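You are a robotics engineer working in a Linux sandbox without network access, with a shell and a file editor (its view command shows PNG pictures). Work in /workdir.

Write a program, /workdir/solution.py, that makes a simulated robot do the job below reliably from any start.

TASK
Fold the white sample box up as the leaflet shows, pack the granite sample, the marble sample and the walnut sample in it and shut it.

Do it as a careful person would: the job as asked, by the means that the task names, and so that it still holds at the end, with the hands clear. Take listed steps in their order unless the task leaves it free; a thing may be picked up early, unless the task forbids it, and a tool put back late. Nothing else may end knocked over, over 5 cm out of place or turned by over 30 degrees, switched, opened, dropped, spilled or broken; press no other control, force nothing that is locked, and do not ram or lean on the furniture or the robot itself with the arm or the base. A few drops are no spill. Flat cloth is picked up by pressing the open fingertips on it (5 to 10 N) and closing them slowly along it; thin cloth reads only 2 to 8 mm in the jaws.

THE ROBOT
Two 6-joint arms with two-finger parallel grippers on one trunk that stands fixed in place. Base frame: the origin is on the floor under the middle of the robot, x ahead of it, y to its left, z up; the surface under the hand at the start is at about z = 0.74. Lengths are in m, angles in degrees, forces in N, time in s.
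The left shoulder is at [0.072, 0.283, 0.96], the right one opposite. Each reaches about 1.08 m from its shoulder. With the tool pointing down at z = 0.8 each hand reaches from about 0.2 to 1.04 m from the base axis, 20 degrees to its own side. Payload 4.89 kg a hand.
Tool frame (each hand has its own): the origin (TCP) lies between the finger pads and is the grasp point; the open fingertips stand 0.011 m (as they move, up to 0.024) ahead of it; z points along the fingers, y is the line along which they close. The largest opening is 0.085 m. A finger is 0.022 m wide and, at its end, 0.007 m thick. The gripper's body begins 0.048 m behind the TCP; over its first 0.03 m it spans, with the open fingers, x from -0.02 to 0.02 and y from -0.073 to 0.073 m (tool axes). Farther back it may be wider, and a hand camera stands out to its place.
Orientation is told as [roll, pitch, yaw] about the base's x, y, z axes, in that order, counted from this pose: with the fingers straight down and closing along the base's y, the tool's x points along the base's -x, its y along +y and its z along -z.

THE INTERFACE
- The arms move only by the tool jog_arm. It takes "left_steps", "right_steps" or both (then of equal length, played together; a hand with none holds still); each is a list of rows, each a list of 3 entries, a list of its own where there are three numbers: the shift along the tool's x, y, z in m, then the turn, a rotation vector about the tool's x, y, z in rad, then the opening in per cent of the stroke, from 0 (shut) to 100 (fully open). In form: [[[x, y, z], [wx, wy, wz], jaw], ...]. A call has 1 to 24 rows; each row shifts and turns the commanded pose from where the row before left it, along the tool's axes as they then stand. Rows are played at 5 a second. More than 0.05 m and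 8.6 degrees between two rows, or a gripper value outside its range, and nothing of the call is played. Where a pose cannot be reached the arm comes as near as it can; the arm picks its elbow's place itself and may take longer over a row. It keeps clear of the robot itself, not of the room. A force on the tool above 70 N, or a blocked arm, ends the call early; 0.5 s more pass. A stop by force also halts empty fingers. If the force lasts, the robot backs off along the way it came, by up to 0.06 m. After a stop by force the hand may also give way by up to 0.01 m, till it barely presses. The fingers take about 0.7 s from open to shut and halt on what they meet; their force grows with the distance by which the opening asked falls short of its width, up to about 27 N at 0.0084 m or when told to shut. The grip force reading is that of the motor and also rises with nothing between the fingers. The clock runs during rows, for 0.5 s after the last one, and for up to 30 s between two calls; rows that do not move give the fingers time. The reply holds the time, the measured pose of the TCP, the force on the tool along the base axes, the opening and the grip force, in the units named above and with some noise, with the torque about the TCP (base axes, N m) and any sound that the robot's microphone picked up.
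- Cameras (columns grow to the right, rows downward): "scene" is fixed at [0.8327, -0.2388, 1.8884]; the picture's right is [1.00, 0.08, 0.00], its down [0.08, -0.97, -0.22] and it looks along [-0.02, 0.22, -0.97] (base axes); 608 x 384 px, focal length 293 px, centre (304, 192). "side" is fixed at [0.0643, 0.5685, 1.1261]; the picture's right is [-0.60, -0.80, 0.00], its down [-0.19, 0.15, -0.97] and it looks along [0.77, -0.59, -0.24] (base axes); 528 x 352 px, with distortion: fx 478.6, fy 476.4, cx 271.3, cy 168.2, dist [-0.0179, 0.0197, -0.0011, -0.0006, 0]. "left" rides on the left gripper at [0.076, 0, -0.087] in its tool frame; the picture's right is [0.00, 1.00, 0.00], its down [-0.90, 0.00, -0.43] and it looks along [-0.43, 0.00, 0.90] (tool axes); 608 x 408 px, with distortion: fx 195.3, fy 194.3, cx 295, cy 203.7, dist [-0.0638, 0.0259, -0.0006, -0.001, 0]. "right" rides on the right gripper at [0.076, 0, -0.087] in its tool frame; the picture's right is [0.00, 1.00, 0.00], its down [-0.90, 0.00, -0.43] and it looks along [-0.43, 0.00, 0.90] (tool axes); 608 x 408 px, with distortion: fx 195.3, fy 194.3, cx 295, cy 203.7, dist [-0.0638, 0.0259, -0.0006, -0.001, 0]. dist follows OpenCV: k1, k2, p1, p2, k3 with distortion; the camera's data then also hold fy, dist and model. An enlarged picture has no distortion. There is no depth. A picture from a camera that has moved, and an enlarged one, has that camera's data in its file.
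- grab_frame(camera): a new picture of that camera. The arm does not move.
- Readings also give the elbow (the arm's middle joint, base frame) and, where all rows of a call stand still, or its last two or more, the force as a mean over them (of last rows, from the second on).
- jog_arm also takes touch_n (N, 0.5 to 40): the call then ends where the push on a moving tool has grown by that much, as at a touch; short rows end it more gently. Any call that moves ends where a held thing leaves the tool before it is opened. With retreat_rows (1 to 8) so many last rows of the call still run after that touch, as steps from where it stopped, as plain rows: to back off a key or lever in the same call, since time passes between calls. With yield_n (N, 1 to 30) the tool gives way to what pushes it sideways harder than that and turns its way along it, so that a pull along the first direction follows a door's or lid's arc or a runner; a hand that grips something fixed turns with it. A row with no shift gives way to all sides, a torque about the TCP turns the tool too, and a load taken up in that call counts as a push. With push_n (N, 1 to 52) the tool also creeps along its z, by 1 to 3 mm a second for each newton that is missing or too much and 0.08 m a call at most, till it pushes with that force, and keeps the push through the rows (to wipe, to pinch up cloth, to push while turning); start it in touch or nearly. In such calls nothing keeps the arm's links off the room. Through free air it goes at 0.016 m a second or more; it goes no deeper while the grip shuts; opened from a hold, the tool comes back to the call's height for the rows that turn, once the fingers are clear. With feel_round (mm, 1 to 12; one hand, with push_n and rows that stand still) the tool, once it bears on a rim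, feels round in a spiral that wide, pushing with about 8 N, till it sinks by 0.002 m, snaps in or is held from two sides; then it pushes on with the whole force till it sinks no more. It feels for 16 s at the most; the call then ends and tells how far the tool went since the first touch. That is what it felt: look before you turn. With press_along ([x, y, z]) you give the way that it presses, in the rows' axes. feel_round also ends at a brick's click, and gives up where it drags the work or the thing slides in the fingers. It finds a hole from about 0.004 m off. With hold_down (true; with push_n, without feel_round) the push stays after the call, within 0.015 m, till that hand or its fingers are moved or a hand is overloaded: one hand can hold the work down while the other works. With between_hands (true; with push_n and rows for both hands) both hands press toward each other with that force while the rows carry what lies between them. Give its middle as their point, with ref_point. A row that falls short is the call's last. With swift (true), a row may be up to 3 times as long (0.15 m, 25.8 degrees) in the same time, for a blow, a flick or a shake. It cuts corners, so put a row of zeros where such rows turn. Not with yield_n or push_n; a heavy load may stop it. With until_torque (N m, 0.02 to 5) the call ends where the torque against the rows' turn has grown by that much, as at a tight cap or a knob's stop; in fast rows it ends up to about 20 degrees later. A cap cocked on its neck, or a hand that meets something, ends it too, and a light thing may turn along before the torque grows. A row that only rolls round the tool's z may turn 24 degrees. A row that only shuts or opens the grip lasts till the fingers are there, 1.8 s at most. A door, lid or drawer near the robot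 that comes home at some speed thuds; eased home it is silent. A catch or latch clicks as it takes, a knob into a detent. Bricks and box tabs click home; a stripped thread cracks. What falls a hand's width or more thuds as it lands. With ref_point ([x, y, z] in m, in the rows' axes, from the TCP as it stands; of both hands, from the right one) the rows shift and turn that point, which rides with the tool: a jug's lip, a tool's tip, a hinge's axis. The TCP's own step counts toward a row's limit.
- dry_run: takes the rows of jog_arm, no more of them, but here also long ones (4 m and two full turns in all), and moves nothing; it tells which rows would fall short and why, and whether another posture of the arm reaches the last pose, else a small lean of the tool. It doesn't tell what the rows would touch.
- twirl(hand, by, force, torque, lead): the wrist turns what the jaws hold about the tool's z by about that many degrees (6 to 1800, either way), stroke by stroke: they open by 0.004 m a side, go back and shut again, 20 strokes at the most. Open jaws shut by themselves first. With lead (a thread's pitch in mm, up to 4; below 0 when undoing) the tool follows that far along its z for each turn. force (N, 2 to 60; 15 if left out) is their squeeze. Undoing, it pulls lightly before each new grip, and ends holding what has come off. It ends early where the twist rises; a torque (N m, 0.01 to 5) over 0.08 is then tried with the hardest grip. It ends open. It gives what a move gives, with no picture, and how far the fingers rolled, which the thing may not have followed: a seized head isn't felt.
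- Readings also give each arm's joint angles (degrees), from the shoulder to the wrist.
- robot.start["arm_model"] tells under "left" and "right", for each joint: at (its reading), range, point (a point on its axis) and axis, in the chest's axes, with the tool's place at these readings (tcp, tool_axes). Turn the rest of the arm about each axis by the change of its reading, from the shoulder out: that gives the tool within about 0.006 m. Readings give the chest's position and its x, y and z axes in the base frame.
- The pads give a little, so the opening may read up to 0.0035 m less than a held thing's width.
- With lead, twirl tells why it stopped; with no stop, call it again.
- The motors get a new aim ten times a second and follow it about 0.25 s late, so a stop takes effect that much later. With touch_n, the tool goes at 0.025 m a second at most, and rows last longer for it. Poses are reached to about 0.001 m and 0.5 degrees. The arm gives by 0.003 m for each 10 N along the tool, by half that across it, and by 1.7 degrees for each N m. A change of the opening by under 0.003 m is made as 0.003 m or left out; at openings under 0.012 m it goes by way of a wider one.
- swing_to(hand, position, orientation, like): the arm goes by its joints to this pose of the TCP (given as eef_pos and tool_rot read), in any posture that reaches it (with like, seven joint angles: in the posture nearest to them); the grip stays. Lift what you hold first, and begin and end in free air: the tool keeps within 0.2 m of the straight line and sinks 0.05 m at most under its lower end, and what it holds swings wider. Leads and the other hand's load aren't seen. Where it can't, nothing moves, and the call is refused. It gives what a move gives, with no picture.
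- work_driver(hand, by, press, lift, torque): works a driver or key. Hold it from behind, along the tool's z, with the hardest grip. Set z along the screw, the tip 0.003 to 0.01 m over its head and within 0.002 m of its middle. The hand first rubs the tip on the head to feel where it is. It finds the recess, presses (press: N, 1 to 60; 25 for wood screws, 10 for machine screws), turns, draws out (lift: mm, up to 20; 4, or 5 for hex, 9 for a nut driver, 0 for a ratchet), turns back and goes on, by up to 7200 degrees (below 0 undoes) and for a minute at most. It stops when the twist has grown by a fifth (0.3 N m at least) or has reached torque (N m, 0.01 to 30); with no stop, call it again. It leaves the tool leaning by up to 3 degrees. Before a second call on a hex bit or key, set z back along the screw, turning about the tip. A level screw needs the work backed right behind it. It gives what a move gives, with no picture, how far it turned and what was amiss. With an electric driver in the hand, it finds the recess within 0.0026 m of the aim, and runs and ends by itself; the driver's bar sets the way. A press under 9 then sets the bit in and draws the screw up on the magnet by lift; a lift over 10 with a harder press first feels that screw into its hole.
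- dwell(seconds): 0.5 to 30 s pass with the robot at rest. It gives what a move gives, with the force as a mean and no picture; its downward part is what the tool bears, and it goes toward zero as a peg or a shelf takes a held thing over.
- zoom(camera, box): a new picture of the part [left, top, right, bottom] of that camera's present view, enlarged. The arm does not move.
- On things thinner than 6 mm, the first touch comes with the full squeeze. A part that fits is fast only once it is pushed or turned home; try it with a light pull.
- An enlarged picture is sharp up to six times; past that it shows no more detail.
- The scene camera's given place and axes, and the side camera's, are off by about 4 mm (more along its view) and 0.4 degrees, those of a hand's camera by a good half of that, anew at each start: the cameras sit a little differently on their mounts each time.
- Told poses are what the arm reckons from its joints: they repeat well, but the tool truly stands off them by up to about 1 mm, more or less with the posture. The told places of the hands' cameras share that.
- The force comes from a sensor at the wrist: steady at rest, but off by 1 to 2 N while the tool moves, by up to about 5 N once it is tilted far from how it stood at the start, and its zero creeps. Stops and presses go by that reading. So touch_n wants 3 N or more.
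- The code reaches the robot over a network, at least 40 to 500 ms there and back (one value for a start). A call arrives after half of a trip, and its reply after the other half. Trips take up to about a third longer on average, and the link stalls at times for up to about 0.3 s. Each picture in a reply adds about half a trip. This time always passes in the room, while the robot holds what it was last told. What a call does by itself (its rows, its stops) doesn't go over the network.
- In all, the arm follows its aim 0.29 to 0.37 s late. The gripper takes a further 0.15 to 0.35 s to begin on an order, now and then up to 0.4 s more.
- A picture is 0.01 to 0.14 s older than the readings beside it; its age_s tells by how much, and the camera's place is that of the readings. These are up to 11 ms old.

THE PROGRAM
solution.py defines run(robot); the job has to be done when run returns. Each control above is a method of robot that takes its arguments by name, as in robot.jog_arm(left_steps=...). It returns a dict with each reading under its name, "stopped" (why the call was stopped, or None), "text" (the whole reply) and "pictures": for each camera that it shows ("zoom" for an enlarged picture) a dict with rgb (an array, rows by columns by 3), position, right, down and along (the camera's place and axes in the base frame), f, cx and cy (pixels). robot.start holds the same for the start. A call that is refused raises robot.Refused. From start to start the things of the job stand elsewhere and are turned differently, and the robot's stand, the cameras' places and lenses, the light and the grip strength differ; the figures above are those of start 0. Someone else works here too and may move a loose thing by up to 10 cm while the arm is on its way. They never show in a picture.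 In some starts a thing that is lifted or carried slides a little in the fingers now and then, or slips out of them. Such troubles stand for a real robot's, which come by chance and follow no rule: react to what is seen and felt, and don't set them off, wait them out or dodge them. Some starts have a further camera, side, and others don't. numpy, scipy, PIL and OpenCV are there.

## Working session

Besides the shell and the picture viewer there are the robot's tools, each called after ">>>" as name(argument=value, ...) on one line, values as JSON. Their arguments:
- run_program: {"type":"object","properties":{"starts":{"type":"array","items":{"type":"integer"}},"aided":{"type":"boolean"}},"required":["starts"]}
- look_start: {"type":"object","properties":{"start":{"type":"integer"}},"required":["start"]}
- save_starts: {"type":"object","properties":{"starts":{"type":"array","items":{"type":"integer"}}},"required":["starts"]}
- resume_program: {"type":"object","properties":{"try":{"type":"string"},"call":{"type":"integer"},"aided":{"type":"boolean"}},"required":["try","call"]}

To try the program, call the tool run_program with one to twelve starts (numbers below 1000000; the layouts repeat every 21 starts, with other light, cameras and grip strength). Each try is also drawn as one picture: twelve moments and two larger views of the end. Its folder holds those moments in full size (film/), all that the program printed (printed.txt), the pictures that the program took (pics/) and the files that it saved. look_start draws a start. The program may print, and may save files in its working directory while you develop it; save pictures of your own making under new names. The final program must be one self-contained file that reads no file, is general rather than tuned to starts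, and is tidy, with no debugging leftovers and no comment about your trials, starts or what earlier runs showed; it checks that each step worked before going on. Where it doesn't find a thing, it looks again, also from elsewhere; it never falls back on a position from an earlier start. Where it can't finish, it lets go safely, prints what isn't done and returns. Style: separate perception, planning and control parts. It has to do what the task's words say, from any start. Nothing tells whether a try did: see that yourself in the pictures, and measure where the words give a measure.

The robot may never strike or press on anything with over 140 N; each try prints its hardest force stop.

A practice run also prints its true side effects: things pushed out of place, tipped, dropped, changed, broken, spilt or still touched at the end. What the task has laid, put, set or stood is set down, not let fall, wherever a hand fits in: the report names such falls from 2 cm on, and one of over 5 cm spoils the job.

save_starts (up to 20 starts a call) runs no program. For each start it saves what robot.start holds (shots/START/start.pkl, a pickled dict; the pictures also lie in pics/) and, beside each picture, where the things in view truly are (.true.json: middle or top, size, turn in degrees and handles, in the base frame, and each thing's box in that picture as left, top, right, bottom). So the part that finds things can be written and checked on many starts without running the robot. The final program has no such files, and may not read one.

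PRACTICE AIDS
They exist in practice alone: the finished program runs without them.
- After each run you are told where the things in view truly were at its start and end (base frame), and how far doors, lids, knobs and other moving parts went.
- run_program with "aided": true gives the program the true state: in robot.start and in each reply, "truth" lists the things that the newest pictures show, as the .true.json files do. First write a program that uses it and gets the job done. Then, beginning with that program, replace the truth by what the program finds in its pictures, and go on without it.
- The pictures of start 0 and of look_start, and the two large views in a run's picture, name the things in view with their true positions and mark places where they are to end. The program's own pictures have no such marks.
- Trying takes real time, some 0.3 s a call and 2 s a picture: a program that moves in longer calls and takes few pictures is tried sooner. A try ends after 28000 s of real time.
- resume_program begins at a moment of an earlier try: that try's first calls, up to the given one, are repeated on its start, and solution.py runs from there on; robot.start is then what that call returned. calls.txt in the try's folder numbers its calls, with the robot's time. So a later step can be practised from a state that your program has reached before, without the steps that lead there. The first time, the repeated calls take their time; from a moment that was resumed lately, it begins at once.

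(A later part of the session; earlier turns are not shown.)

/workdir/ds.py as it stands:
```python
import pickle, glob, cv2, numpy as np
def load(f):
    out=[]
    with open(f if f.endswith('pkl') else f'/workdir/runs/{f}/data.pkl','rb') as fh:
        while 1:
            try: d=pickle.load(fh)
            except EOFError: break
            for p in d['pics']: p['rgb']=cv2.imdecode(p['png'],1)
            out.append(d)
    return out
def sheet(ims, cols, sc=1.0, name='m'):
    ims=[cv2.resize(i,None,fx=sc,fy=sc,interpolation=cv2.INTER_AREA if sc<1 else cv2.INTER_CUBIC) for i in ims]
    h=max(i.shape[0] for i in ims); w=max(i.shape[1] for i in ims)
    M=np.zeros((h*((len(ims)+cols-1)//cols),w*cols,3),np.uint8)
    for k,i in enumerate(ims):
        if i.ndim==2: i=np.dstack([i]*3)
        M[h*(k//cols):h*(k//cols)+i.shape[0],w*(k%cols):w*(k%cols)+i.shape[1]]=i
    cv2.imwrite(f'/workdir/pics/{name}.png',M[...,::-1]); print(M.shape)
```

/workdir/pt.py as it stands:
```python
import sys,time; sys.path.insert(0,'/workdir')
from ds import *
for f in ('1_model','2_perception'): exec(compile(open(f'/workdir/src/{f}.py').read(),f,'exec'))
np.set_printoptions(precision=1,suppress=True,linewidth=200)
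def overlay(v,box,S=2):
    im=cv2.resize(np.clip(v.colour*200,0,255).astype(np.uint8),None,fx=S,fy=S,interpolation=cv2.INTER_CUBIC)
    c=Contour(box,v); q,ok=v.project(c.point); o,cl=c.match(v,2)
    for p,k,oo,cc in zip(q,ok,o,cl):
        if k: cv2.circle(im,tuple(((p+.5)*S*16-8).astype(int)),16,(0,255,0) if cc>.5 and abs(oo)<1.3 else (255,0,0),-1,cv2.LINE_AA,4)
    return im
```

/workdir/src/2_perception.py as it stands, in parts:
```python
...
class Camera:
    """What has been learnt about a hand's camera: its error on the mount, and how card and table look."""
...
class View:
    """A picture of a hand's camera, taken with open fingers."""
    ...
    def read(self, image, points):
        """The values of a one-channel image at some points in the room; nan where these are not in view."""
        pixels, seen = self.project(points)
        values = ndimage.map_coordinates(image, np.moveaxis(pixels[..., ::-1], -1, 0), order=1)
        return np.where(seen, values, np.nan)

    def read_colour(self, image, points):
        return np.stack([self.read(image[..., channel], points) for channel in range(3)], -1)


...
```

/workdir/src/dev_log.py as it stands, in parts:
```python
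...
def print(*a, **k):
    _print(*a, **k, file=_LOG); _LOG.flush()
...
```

```bash
cd /workdir && cat src/dev_log.py src/dev_truth.py fake.py; ls runs; ls shots/0 shots/0/pics; cat shots/0/pics/000_right.true.json | head -60
```

```text
# ================= dev only
import pickle, traceback, time as _time
np.set_printoptions(precision=1, suppress=True, linewidth=200)
_TR = open('trace.txt', 'w'); _LOG = open('log.txt', 'w'); _print = print
def print(*a, **k):
    _print(*a, **k, file=_LOG); _LOG.flush()
_NAMES = {'right side':'side_r','left side':'side_l','right front ear':'ear_fr','left front ear':'ear_fl','right back ear':'ear_br','left back ear':'ear_bl','front wall':'front','wall top':'rim','inner wall':'inner','back wall':'back','lid':'lid','right lid wing':'wing_r','left lid wing':'wing_l','lid flap':'flap'}
class Spy:
    def __init__(s, robot):
        s.r = robot; s.start = robot.start; s.Refused = robot.Refused; s.T = {}; s.n = 0; s.t = 0; s.pics = []; s.take(robot.start); s.shown = {}; s.stamp = {}
    def take(s, r):
        s.t = r.get('time', s.t)
        for t in r.get('truth') or []:
            n = t['name'].replace('white sample box ', ''); s.T[_NAMES.get(n, n)] = dict(t, t=s.t)
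        if 'left_eef_pos' in r and r.get('text'):
            for l in r['text'].split('\n'):
                if not l.startswith(('time','left_','right_','chest','left joints allow','right joints allow','taken')) and 'as much as was asked' not in l and 'so far' not in l and 'left the tool' not in l and 'push on the tool had grown' not in l and 'touch' not in l: print('   NOTE', s.n, s.t, l[:170])
        return r
    def __getattr__(s, k):
        def f(**kw):
            r = getattr(s.r, k)(**kw); s.n += 1; s.take(r)
            if k in ('grab_frame', 'zoom') and kw['camera'] in HANDS:
                p = dict(r['pictures']['zoom' if k == 'zoom' else kw['camera']]); p['png'] = cv2.imencode('.png', p.pop('rgb'))[1]; p['hand'] = kw['camera']; s.pics.append(p)
            if k in ('jog_arm', 'dwell'):
                fr = __import__('sys')._getframe(); w = []
                while fr:
                    if isinstance(fr.f_locals.get('self'), Job): w.append(f'{fr.f_code.co_name}:{fr.f_lineno}')
                    fr = fr.f_back
                _TR.write(f"{s.n} {s.t} {w[:1]} " + ' '.join(f"{h[0]}{'*' if h + '_steps' in kw else ' '} p={1000 * np.array(r[h + '_eef_pos'])} F={np.array(r[h + '_contact_force'])} w={1000 * r[h + '_gripper_width']:.1f}/{r[h + '_grip_force']:.0f}" for h in HANDS) + f" {(r['stopped'] or '')[11:62]}\n"); _TR.flush()
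            if k == 'dry_run' and 'short' in r['text']: print('   DRY', r['text'][:150])
            return r
        return f
    def box(s, guess=None):
        b = s.T.get('white sample box')
        if b is None: return None
        c = 1000 * np.array(b['centre']); yaw = b['yaw']; num = den = 0
        a = {k: s.T[k]['now'] for k in CREASES if k in s.T and s.T[k]['t'] > s.t - 3}
        for k in ('front', 'back', 'side_r', 'side_l'):
            if k in a and 'pivot' in s.T[k]:
                d = 1000 * np.array(s.T[k]['pivot']) - c; num += wrap(bearing(d) - bearing(CREASES[k][2]) - yaw); den += 1
        return Box([c[0], c[1], (yaw + num / (den + 1)) % 360], {**(guess.angles if guess else {}), **a})
    def samples(s):
        return {n: np.array([*(1000 * np.array(s.T[n + ' sample']['centre'][:2])), s.T[n + ' sample']['yaw'] + 90]) for n in SAMPLES if n + ' sample' in s.T}
    def changed(s, b):
        c = {k: v for k, v in b.angles.items() if abs(v - s.shown.get(k, 0)) > 1.5}; s.shown.update(c)
        return ' '.join(f'{k}={v:.0f}' for k, v in c.items())
    def dump(s, kind, **kw):
        with open('data.pkl', 'ab') as f: pickle.dump(dict(kind=kind, n=s.n, pics=s.pics, truth=s.T, t=s.t, **kw), f)
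        s.pics = []
def _logged(job, spy):
    steps = job.steps()
    def wrapstep(what, step):
        def f():
            print(f'== {what} call {spy.n} t={spy.t}'); return step()
        return what, f
    job.steps = lambda: [wrapstep(*s) for s in steps[FIRST:LAST]]
FIRST, LAST = 0, 99
class TruthEyes(Eyes):
    def table_edge(s, views): return Edge(600., 0.)
    def find_blank(s, views):
        b = s.robot.box(); print('blank', b.place); s.robot.dump('survey', box=(b.place, b.angles), samples=s.robot.samples()); return b
    def find_samples(s, views, box, edge):
        S = {n: p for n, p in s.robot.samples().items() if np.abs(apply(inv(box.pose), [p[0], p[1], 750])[:2]).max() > 100}
        print('samples', S)
        if s.robot.pics: s.robot.dump('samples', box=(box.place, box.angles), samples=s.robot.samples())
        return S
    def fit_sample(s, views, name, place):
        p = s.robot.samples()[name]; print('sample', name, p); s.robot.dump('sample', name=name, guess=place, samples=s.robot.samples()); return p
    def fit_box(s, views, guess, free):
        b = s.robot.box(guess); print(f'  box {s.robot.n} t={s.robot.t}', b.place, 'tilt', s.robot.T['white sample box']['tilt'], s.robot.changed(b))
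        s.robot.dump('box', guess=(guess.place, guess.angles), free=free, box=(b.place, b.angles), samples=s.robot.samples()); return b
def run(robot):
    spy = Spy(robot); job = Job(spy); job.eyes = TruthEyes(spy); _logged(job, spy)
    try:
        if FIRST:
            job.edge = Edge(600., 0.); spy.grab_frame(camera='scene'); job.box = spy.box(); job.samples = job.eyes.find_samples([], job.box, None)
            job.packed = [n for n in SAMPLES if n not in job.samples]
        job.run()
    except Fault as e:
        print('FAULT', e, spy.n, spy.t, [l.strip() for l in traceback.format_exc().split('\n') if ', in ' in l][2:5])
        for h in HANDS: print(h, job.rig.pose(h)[:3, 3], job.rig.force(h), job.rig.width(h))
        spy.grab_frame(camera='scene'); b = spy.box(); print(b.place, spy.T['white sample box']['tilt'], spy.changed(b), spy.samples())
import sys,os,pickle,json,glob
os.chdir('/tmp'); L={}; exec(open('/workdir/lib1.py').read(),L)
exec(''.join(open(f).read() for f in sorted(glob.glob('/workdir/src/[1-5]_*.py'))))
np.set_printoptions(precision=0,suppress=True,linewidth=200)
class Fake:
    Refused=KeyError
    def __init__(s,n):
        s.start=pickle.load(open(f'/workdir/shots/{n}/start.pkl','rb')); s.arm={h:L['Arm'](s.start,h) for h in HANDS}; s.q={h:s.arm[h].q0.copy() for h in HANDS}
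        s.T={h:L['T4'](L['toR'](s.start[h+'_tool_rot']),s.start[h+'_eef_pos']) for h in HANDS}; s.w={h:.085 for h in HANDS}; s.t=0; s.calls=0; s.bad=set(); s.touch=False; s.ext={}
    def where(s):
        f=sys._getframe(); o=[]
        while f:
            if isinstance(f.f_locals.get('self'),Job): o.append(f'{f.f_code.co_name}:{f.f_lineno}')
            f=f.f_back
        return o[:2]
    def play(s,kw,dry=False):
        bad=False
        for h in HANDS:
            T,q=s.T[h],s.q[h]
            for r in kw.get(h+'_steps',[]):
                if not dry: assert norm(r[0])<=.0501 and norm(r[1])<=np.radians(8.6),r
                for k in range(n:=8 if dry else 1):
                    Q=T@L['T4'](Rotation.from_rotvec(np.array(r[1])*(k+1)/n).as_matrix(),np.array(r[0])*(k+1)/n); q1,e=s.arm[h].ik(Q,q); jump=np.abs(q1-q).max(); q=q1
                    if e>0.001 or (jump>30 and not dry) or q[2]<8:
                        bad=True
                        if not dry and (k_:=(h,str(s.where()))) not in s.bad: s.bad.add(k_); print('  BAD',k_,round(e*1000),q,Q[:3,3]*1000)
                T=Q
                if not dry: s.w[h]=r[2]*.00085; s.t+=.2
            if not dry: s.T[h],s.q[h]=T,q
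        return bad
    def reply(s,stopped=None):
        r=dict(text='',stopped=stopped,time=s.t)
        for h in HANDS: r.update({h+'_eef_pos':s.T[h][:3,3],h+'_tool_rot':L['toRPY'](s.T[h][:3,:3]),h+'_gripper_width':s.w[h],h+'_contact_force':[0,0,5]})
        return r
    def jog_arm(s,**kw):
        s.play(kw); s.t+=.7; s.calls+=1; r=s.reply('touch' if kw.get('touch_n')==5 else None)
        if kw.get('touch_n')==5:
            for h in HANDS:
                if h+'_steps' in kw: s.T[h][2,3]+=.008
            r=s.reply('touch')
        r['text']='heard: click'; return r
    def dry_run(s,**kw): return dict(text='short' if s.play(kw,True) else '')
    def dwell(s,seconds): s.t+=seconds; return s.reply()
class FakeEyes(Eyes):
    def __init__(s,n):
        s.T={}
        for f in glob.glob(f'/workdir/shots/{n}/pics/*.true.json'): s.T.update({t['name']:t for t in json.load(open(f))['things']})
        s.S={n:np.array([*(1000*np.array(s.T[n+' sample']['centre'][:2])),s.T[n+' sample']['yaw']+90]) for n in SAMPLES}; s.n=0
    def view(s,*a): s.n+=1
    def extent(s,*a): pass
    def table_edge(s,v): return Edge(600.,0.)
    def find_blank(s,v): b=s.T['white sample box']; return Box([1000*b['centre'][0],1000*b['centre'][1],b['yaw']%360])
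    def find_samples(s,*a): return {n:p for n,p in s.S.items() if n not in s.job.packed}
    def fit_sample(s,v,n,p): return s.S[n]
    def fit_box(s,v,g,f): return g.moved(g.place+eval(os.environ.get('ERR','0'))) if g.angles['side_r']<1 and g.place[0]<700 else g
def grasp(s,h,a,b): s.set_opening(h,0)
Rig.grasp=grasp
_slide=Job.slide_sample
def slide(s,name):
    w=next(slides(s.samples[name],s.obstacles(name),s.edge),None); print('  slide',name,s.samples[name],w); _slide(s,name); s.eyes.S[name]=s.eyes.S[name]+w
Job.slide_sample=slide
_route=route_blank
def route_blank(box,goal,S,edge):
    r=_route(box,goal,S,edge); ob=np.vstack([sample_outline(p) for p in S]); print('  route',len(r),'clear',round(clearance(footprint(box),ob)),round(min(clearance(footprint(box.moved(p)),ob) for p in r))); return r
if __name__=='__main__':
    for n in map(int,sys.argv[2:]):
        r=Fake(n); j=Job.__new__(Job); _E=Eyes; Eyes=lambda r:FakeEyes(n); j.__init__(r); Eyes=_E; j.eyes.job=j; print('start',n)
        st=j.steps(); 
        if sys.argv[1]=='ends':
            def jump():
                j.bring_to_edge(folding_place(j.samples.values(),j.edge)); j.box=Box([730,-180,90],dict.fromkeys(CREASES,88)).folded(back=30,lid=3)
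            st=[st[0],('x',jump)]+st[8:11]; j.steps=lambda:st
        try: j.run()
        except Fault as e: print('  FAULT',e)
        print('  t',round(r.t),'calls',r.calls,'pics',j.eyes.n)
002_start10
003_start10
004_start10
005_start10
006_start10
007_start10
008_start9
009_start9
010_start9
011_start9
012_start9
013_start9
014_start9
015_start9
016_start9
017_start9
018_start9
019_start9
020_start9
021_start9
022_start9
023_start9
024_start9
025_start9
026_start9
027_start9
028_start18
028_start7
029_start7
030_start7
031_start7
032_start10
032_start13
032_start2
032_start7
033_start2
034_start7
035_start13
035_start2
035_start7
036_start2
037_start13
038_start2
039_start2
040_start2
041_start2
042_start2
shots/0:
pics
start.pkl

shots/0/pics:
000_left.json
000_left.png
000_left.true.json
000_right.json
000_right.png
000_right.true.json
000_scene.json
000_scene.png
000_scene.true.json
000_side.json
000_side.png
000_side.true.json
{"time_s": 0.0, "things": [{"name": "white sample box", "centre": [0.812, -0.178, 0.741], "size": [0.193, 0.203, 0.003], "yaw": 178.0, "tilt": 0, "foot_top_z": [0.74, 0.743], "box": [266, 192, 358, 263]}, {"name": "granite sample", "centre": [0.737, 0.133, 0.75], "size": [0.045, 0.09, 0.02], "yaw": 28.0, "tilt": 0, "foot_top_z": [0.74, 0.76], "box": [423, 186, 471, 222]}, {"name": "white sample box inside", "top": [0.812, -0.18, 0.743], "size": [0.166, 0.166], "yaw": 178.0}, {"name": "marble sample", "centre": [0.952, 0.314, 0.75], "size": [0.045, 0.09, 0.02], "yaw": 87.0, "tilt": 0, "foot_top_z": [0.74, 0.76], "box": [466, 258, 503, 288]}, {"name": "walnut sample", "centre": [0.856, 0.21, 0.75], "size": [0.045, 0.09, 0.02], "yaw": -136.0, "tilt": 0, "foot_top_z": [0.74, 0.76], "box": [438, 229, 484, 263]}, {"name": "white sample box right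 side", "centre": [0.694, -0.174, 0.741], "moves": "turns", "axis": [0.04, 1.0, 0.0], "pivot": [0.715, -0.175, 0.741], "now": 0.0, "shut_open": [90.0, 0.0], "box": [266, 174, 360, 195]}, {"name": "white sample box right back ear", "centre": [0.689, -0.296, 0.741], "handles": [[0.693, -0.315, 0.741]], "moves": "turns", "axis": [-1.0, 0.04, 0.0], "pivot": [0.689, -0.272, 0.741], "now": 0.0, "shut_open": [90.0, 0.0], "box": [244, 174, 267, 191]}, {"name": "white sample box right front ear", "centre": [0.698, -0.049, 0.741], "handles": [[0.703, -0.028, 0.741]], "moves": "turns", "axis": [1.0, -0.04, 0.0], "pivot": [0.697, -0.076, 0.741], "now": 0.0, "shut_open": [90.0, 0.0], "box": [356, 178, 384, 195]}, {"name": "white sample box back wall", "centre": [0.807, -0.301, 0.741], "moves": "turns", "axis": [-1.0, 0.04, 0.0], "pivot": [0.808, -0.28, 0.741], "now": -0.0, "shut_open": [90.0, 0.0], "box": [246, 192, 268, 260]}, {"name": "white sample box right lid wing", "centre": [0.694, -0.418, 0.741], "handles": [[0.684, -0.427, 0.741]], "moves": "turns", "axis": [0.04, 1.0, 0.0], "pivot": [0.711, -0.416, 0.741], "now": 0.0, "shut_open": [90.0, 0.0], "box": [164, 176, 244, 194]}, {"name": "white sample box front wall", "centre": [0.816, -0.055, 0.741], "moves": "turns", "axis": [1.0, -0.04, 0.0], "pivot": [0.815, -0.077, 0.741], "now": -0.0, "shut_open": [90.0, 0.0], "box": [345, 195, 377, 263]}, {"name": "white sample box wall top", "centre": [0.817, -0.03, 0.741], "moves": "turns", "axis": [1.0, -0.04, 0.0], "pivot": [0.817, -0.034, 0.741], "now": 0.0, "shut_open": [90.0, 0.0], "box": [361, 197, 380, 262]}, {"name": "white sample box lid", "centre": [0.803, -0.419, 0.741], "moves": "turns", "axis": [-1.0, 0.04, 0.0], "pivot": [0.806, -0.323, 0.741], "now": 0.0, "shut_open": [90.0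, 0.0], "box": [161, 190, 252, 259]}, {"name": "white sample box inner wall", "centre": [0.818, -0.006, 0.741], "handles": [[0.818, 0.008, 0.741]], "moves": "turns", "axis": [1.0, -0.04, 0.0], "pivot": [0.817, -0.027, 0.741], "now": 0.0, "shut_open": [90.0, 0.0], "box": [370, 197, 397, 241]}, {"name": "white sample box left side", "centre": [0.93, -0.182, 0.741], "moves": "turns", "axis": [-0.04, -1.0, 0.0], "pivot": [0.908, -0.182, 0.741], "now": 0.0, "shut_open": [90.0, 0.0], "box": [269, 260, 344, 274]}, {"name": "white sample box left back ear", "centre": [0.925, -0.305, 0.741], "handles": [[0.916, -0.323, 0.741]], "moves": "turns", "axis": [-1.0, 0.04, 0.0], "pivot": [0.927, -0.28, 0.741], "now": 0.0, "shut_open": [90.0, 0.0], "box": [251, 260, 270, 272]}]}
```

View /workdir/start0/pics/000_scene.png

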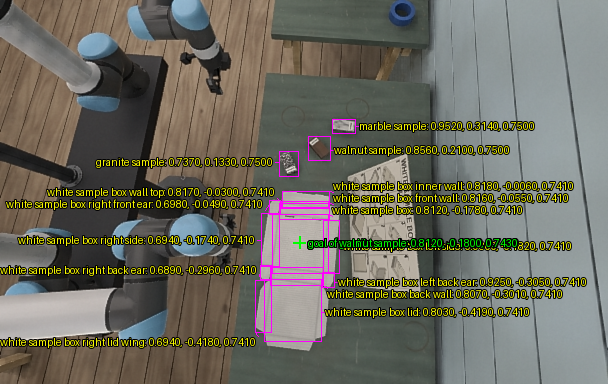

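```bash
cd /workdir && cat > /tmp/a.py <<'E'
exec(open('/workdir/pt.py').read())
for r in ['035_start7','035_start13','035_start2','032_start10','028_start18']:
    D=load(r); print(r,[(d['kind'],len(d['pics']),d.get('free')) for d in D])
ims=[]
for r in ['035_start7','035_start13','032_start10']:
    D=load(r); ims+=[p['rgb'] for p in D[0]['pics']]
sheet(ims,2)
E
python3 /tmp/a.py
```

```text
035_start7 [('survey', 2, None), ('box', 2, ('side_r', 'side_l')), ('box', 2, ('side_r', 'side_l')), ('box', 2, ('side_r', 'side_l', 'ear_fr', 'ear_fl', 'ear_br', 'ear_bl')), ('box', 2, ('ear_fr', 'ear_fl')), ('box', 2, ('front', 'rim', 'inner')), ('box', 2, ('ear_br', 'ear_bl')), ('box', 2, ('back',)), ('box', 2, ('back', 'lid', 'wing_l', 'wing_r', 'flap')), ('box', 2, ('back', 'lid', 'wing_l', 'wing_r', 'flap')), ('box', 2, ('back', 'lid', 'wing_l', 'wing_r', 'flap')), ('box', 2, ('back', 'lid', 'wing_l', 'wing_r', 'flap')), ('samples', 1, None), ('sample', 1, None), ('samples', 1, None), ('samples', 1, None), ('sample', 1, None), ('samples', 1, None), ('sample', 1, None), ('box', 2, ('back', 'lid', 'wing_l', 'wing_r', 'flap')), ('box', 2, ('back', 'lid'))]
035_start13 [('survey', 2, None), ('box', 2, ('side_r', 'side_l')), ('box', 2, ('side_r', 'side_l')), ('box', 2, ('side_r', 'side_l')), ('box', 2, ('side_r', 'side_l', 'ear_fr', 'ear_fl', 'ear_br', 'ear_bl')), ('box', 2, ('ear_fr', 'ear_fl')), ('box', 2, ('front', 'rim', 'inner')), ('box', 2, ('ear_br', 'ear_bl')), ('box', 2, ('back',)), ('box', 2, ('back', 'lid', 'wing_l', 'wing_r', 'flap')), ('box', 2, ('back', 'lid', 'wing_l', 'wing_r', 'flap')), ('box', 2, ('back', 'lid', 'wing_l', 'wing_r', 'flap')), ('box', 2, ('back', 'lid', 'wing_l', 'wing_r', 'flap')), ('samples', 1, None), ('sample', 1, None), ('samples', 1, None),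 ('samples', 1, None), ('sample', 1, None), ('samples', 1, None), ('sample', 1, None), ('box', 2, ('back', 'lid', 'wing_l', 'wing_r', 'flap')), ('box', 2, ('back', 'lid'))]
035_start2 [('survey', 2, None), ('box', 2, ('side_r', 'side_l')), ('box', 2, ('side_r', 'side_l')), ('box', 2, ('side_r', 'side_l', 'ear_fr', 'ear_fl', 'ear_br', 'ear_bl')), ('box', 2, ('ear_fr', 'ear_fl')), ('box', 2, ('front', 'rim', 'inner'))]
032_start10 [('survey', 2, None), ('box', 2, ()), ('box', 2, ()), ('box', 2, ()), ('box', 2, ('side_r', 'side_l', 'ear_fr', 'ear_fl', 'ear_br', 'ear_bl')), ('box', 2, ('ear_fr', 'ear_fl')), ('box', 2, ('front', 'rim', 'inner')), ('box', 2, ('ear_br', 'ear_bl')), ('box', 2, ('back',)), ('box', 2, ('back', 'lid', 'wing_l', 'wing_r', 'flap')), ('box', 2, ('back', 'lid', 'wing_l', 'wing_r', 'flap')), ('box', 2, ('back', 'lid', 'wing_l', 'wing_r', 'flap'))]
028_start18 [('survey', 2, None), ('box', 2, ()), ('box', 2, ()), ('box', 2, ()), ('box', 2, ('side_r', 'side_l', 'ear_fr', 'ear_fl', 'ear_br', 'ear_bl')), ('box', 2, ('ear_fr', 'ear_fl')), ('box', 2, ('front', 'rim', 'inner')), ('box', 2, ('ear_br', 'ear_bl')), ('box', 2, ('back',)), ('box', 2, ('back', 'lid', 'wing_l', 'wing_r', 'flap')), ('box', 2, ('back', 'lid', 'wing_l', 'wing_r', 'flap'))]
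(1224, 1216, 3)
```

View /workdir/pics/m.png

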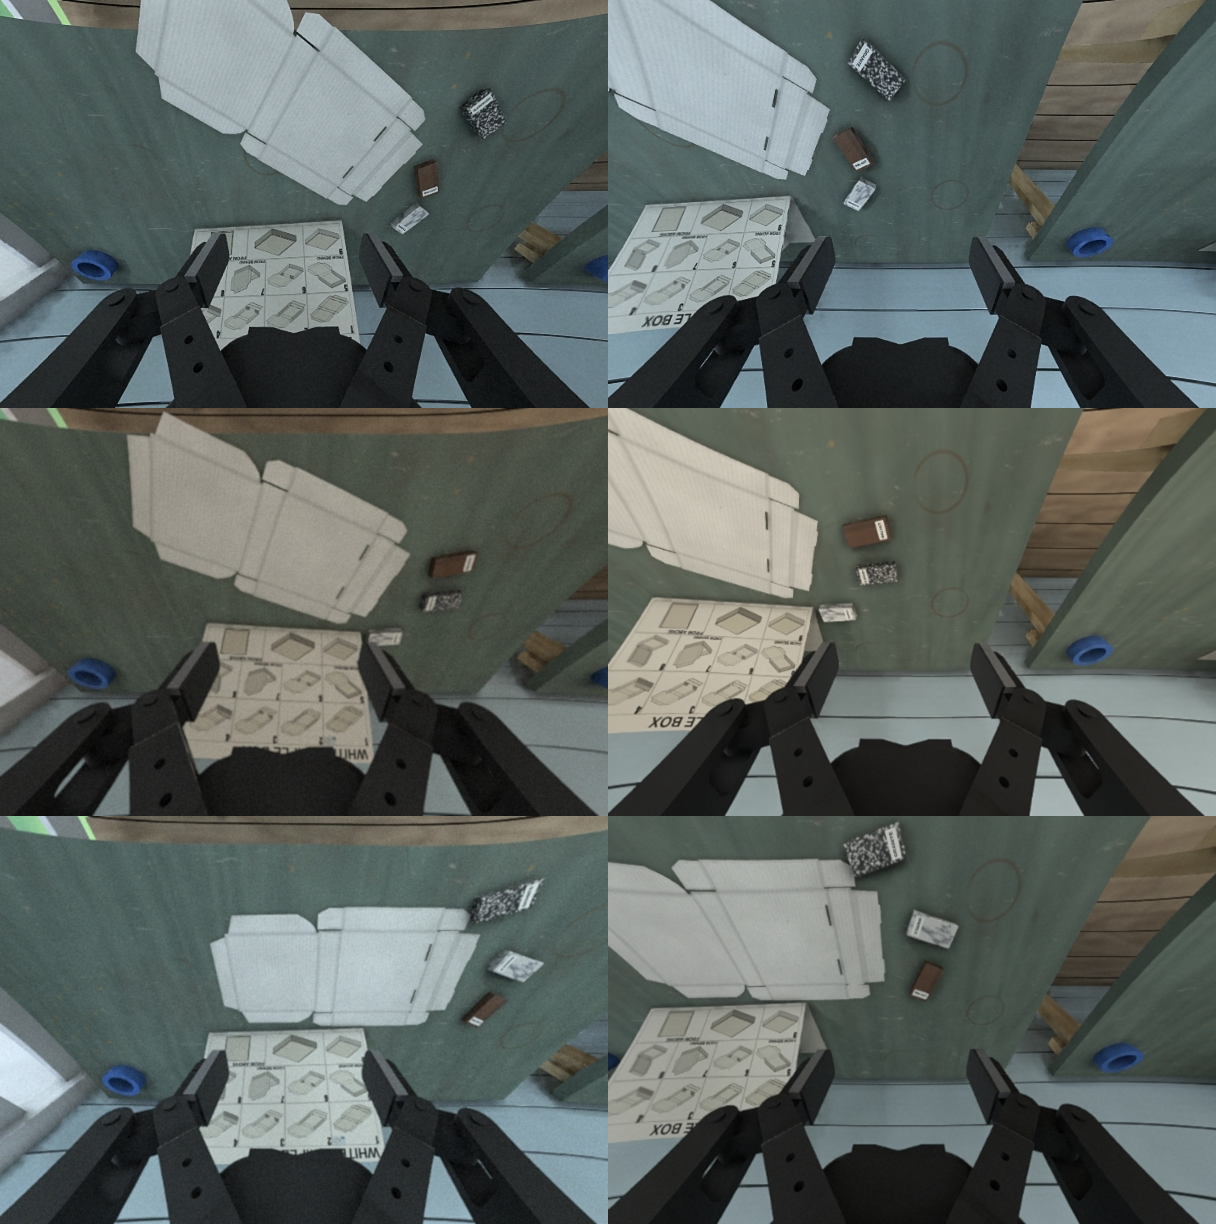

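```bash
cd /workdir && cat > /tmp/a.py <<'E'
exec(open('/workdir/pt.py').read())
D=load('035_start7'); ims=[]
for k in (3,4,6):
    for p in D[k]['pics']: ims.append(cv2.resize(p['rgb'][0:260,130:480],None,fx=2,fy=2,interpolation=cv2.INTER_CUBIC))
sheet(ims,2)
E
python3 /tmp/a.py
```

```text
(1560, 1400, 3)
```

View /workdir/pics/m.png

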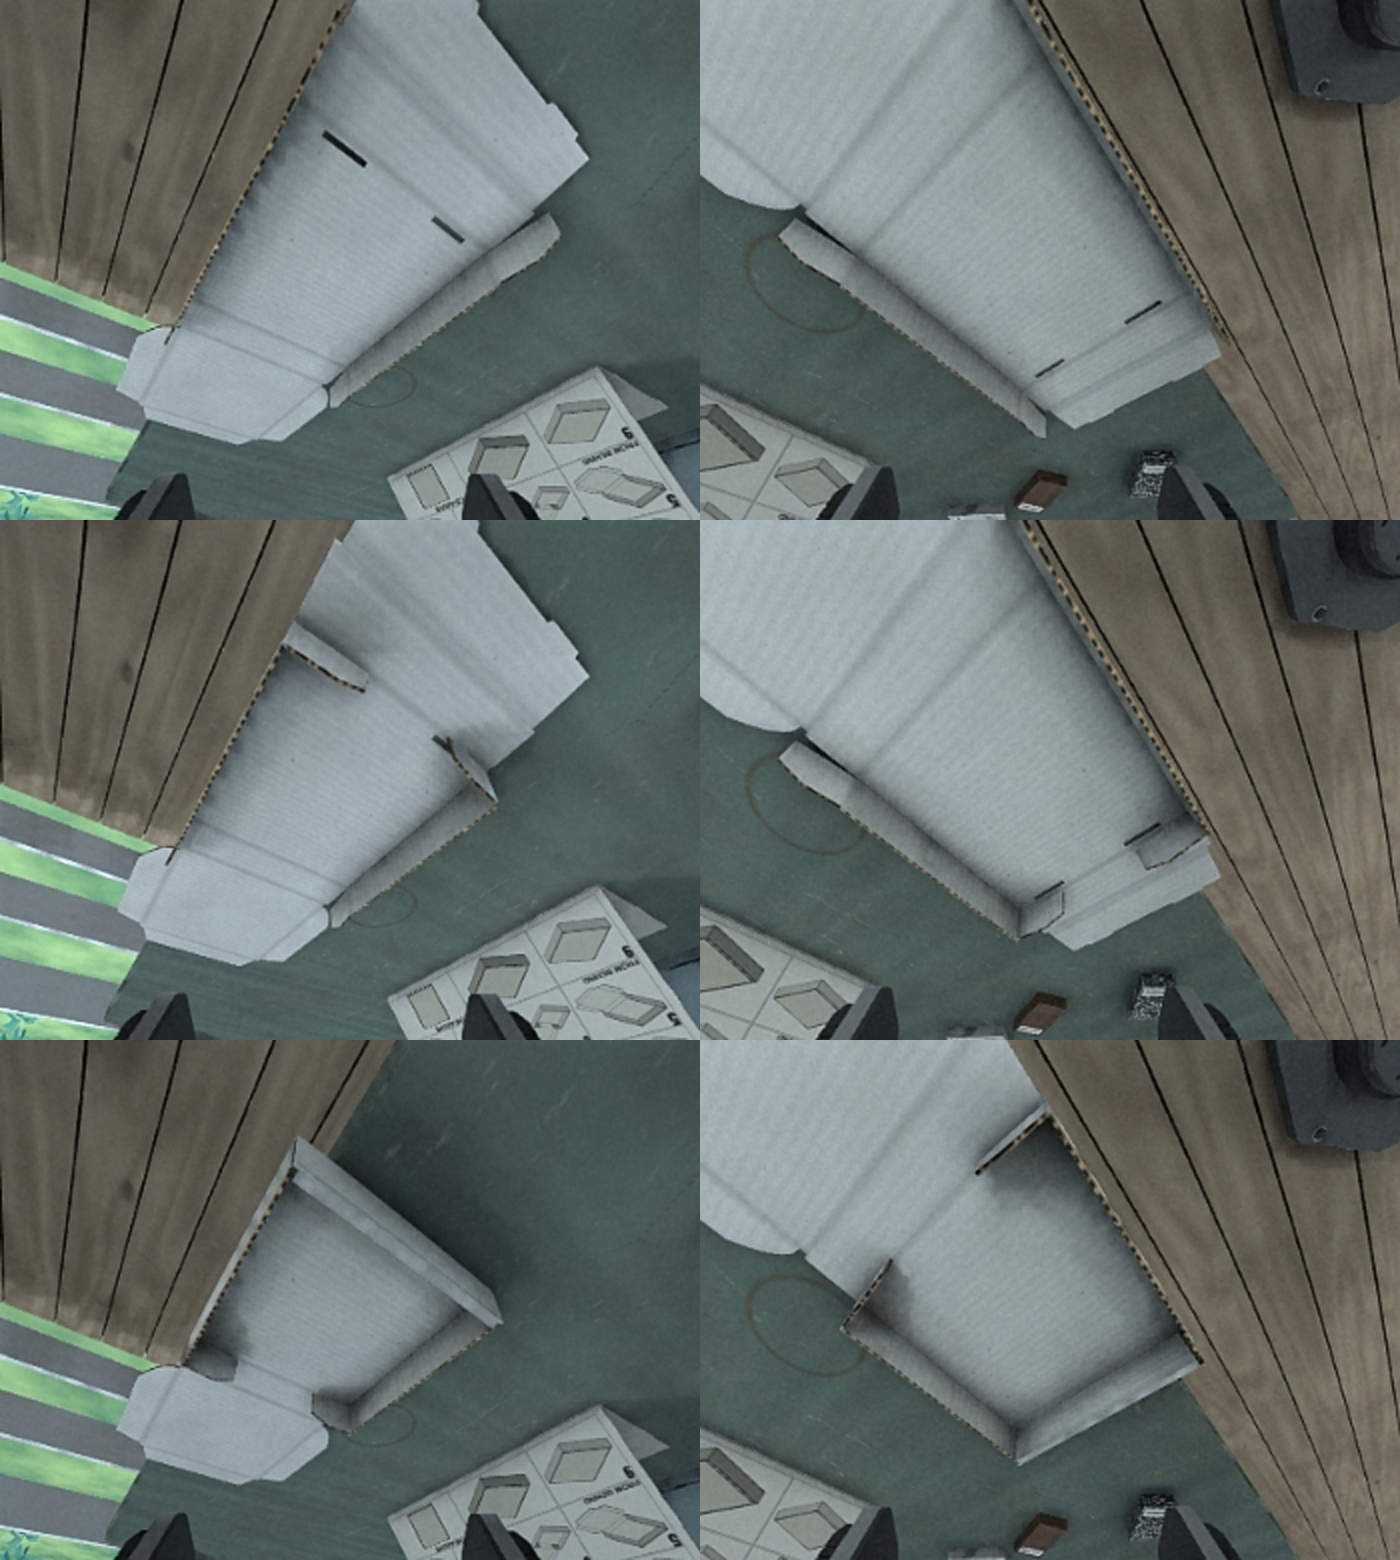

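```bash
cd /workdir
cat > /tmp/a.py <<'E'
exec(open('/workdir/pt.py').read())
import pickle
def grid(x0,x1,y0,y1,z,step=2.5):
    return np.stack(np.meshgrid(np.arange(x0,x1,step),np.arange(y0,y1,step),[z],indexing='ij'),-1)[:,:,0]
def feats(v,table):
    rel=np.log(np.maximum(v.rgb,4)/table)
    light=rel.mean(2); sm=cv2.GaussianBlur(rel,(0,0),1.0)
    red=sm[...,0]-sm[...,1]; blue=sm[...,2]-sm[...,1]
    w=np.float32((np.hypot(red,blue)<0.08)&(np.abs(sm.mean(2))<0.35))
    base=cv2.GaussianBlur(light*w,(0,0),20)/(cv2.GaussianBlur(w,(0,0),20)+1e-3)
    l=cv2.GaussianBlur(light,(0,0),.6)
    rough=cv2.morphologyEx(l,cv2.MORPH_CLOSE,np.ones((5,5)))-cv2.morphologyEx(l,cv2.MORPH_OPEN,np.ones((5,5)))
    return sm.mean(2)-base,red,blue,rough
ims=[]
for r,k,j in [('035_start7',0,1),('035_start13',0,0),('032_start10',0,1),('035_start13',13,0),('035_start13',16,0)]:
    D=load(r); v=View(D[k]['pics'][j],Camera()); 
    v0=View([p for p in D[0]['pics'] if p['hand']==D[k]['pics'][j]['hand']][0],Camera())
    table=np.nanmedian(v0.read_colour(v0.rgb,grid(650,950,-600,400,740,10)),(0,1)); print(table)
    L,R,B,S=feats(v,table)
    c=lambda a:np.clip(a,0,255).astype(np.uint8)[:300]
    ims+=[c(v.rgb),c(128+L*128),c(64+R*400),c(S*300)]
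sheet(ims,4,0.75)
E
python3 /tmp/a.py
```

```text
[79.3 96.8 95.5]
[79.3 85.4 74.2]
[140.4 144.  140.2]
[92.2 99.5 86.3]
[92.2 99.5 86.3]
(1125, 1824, 3)
```

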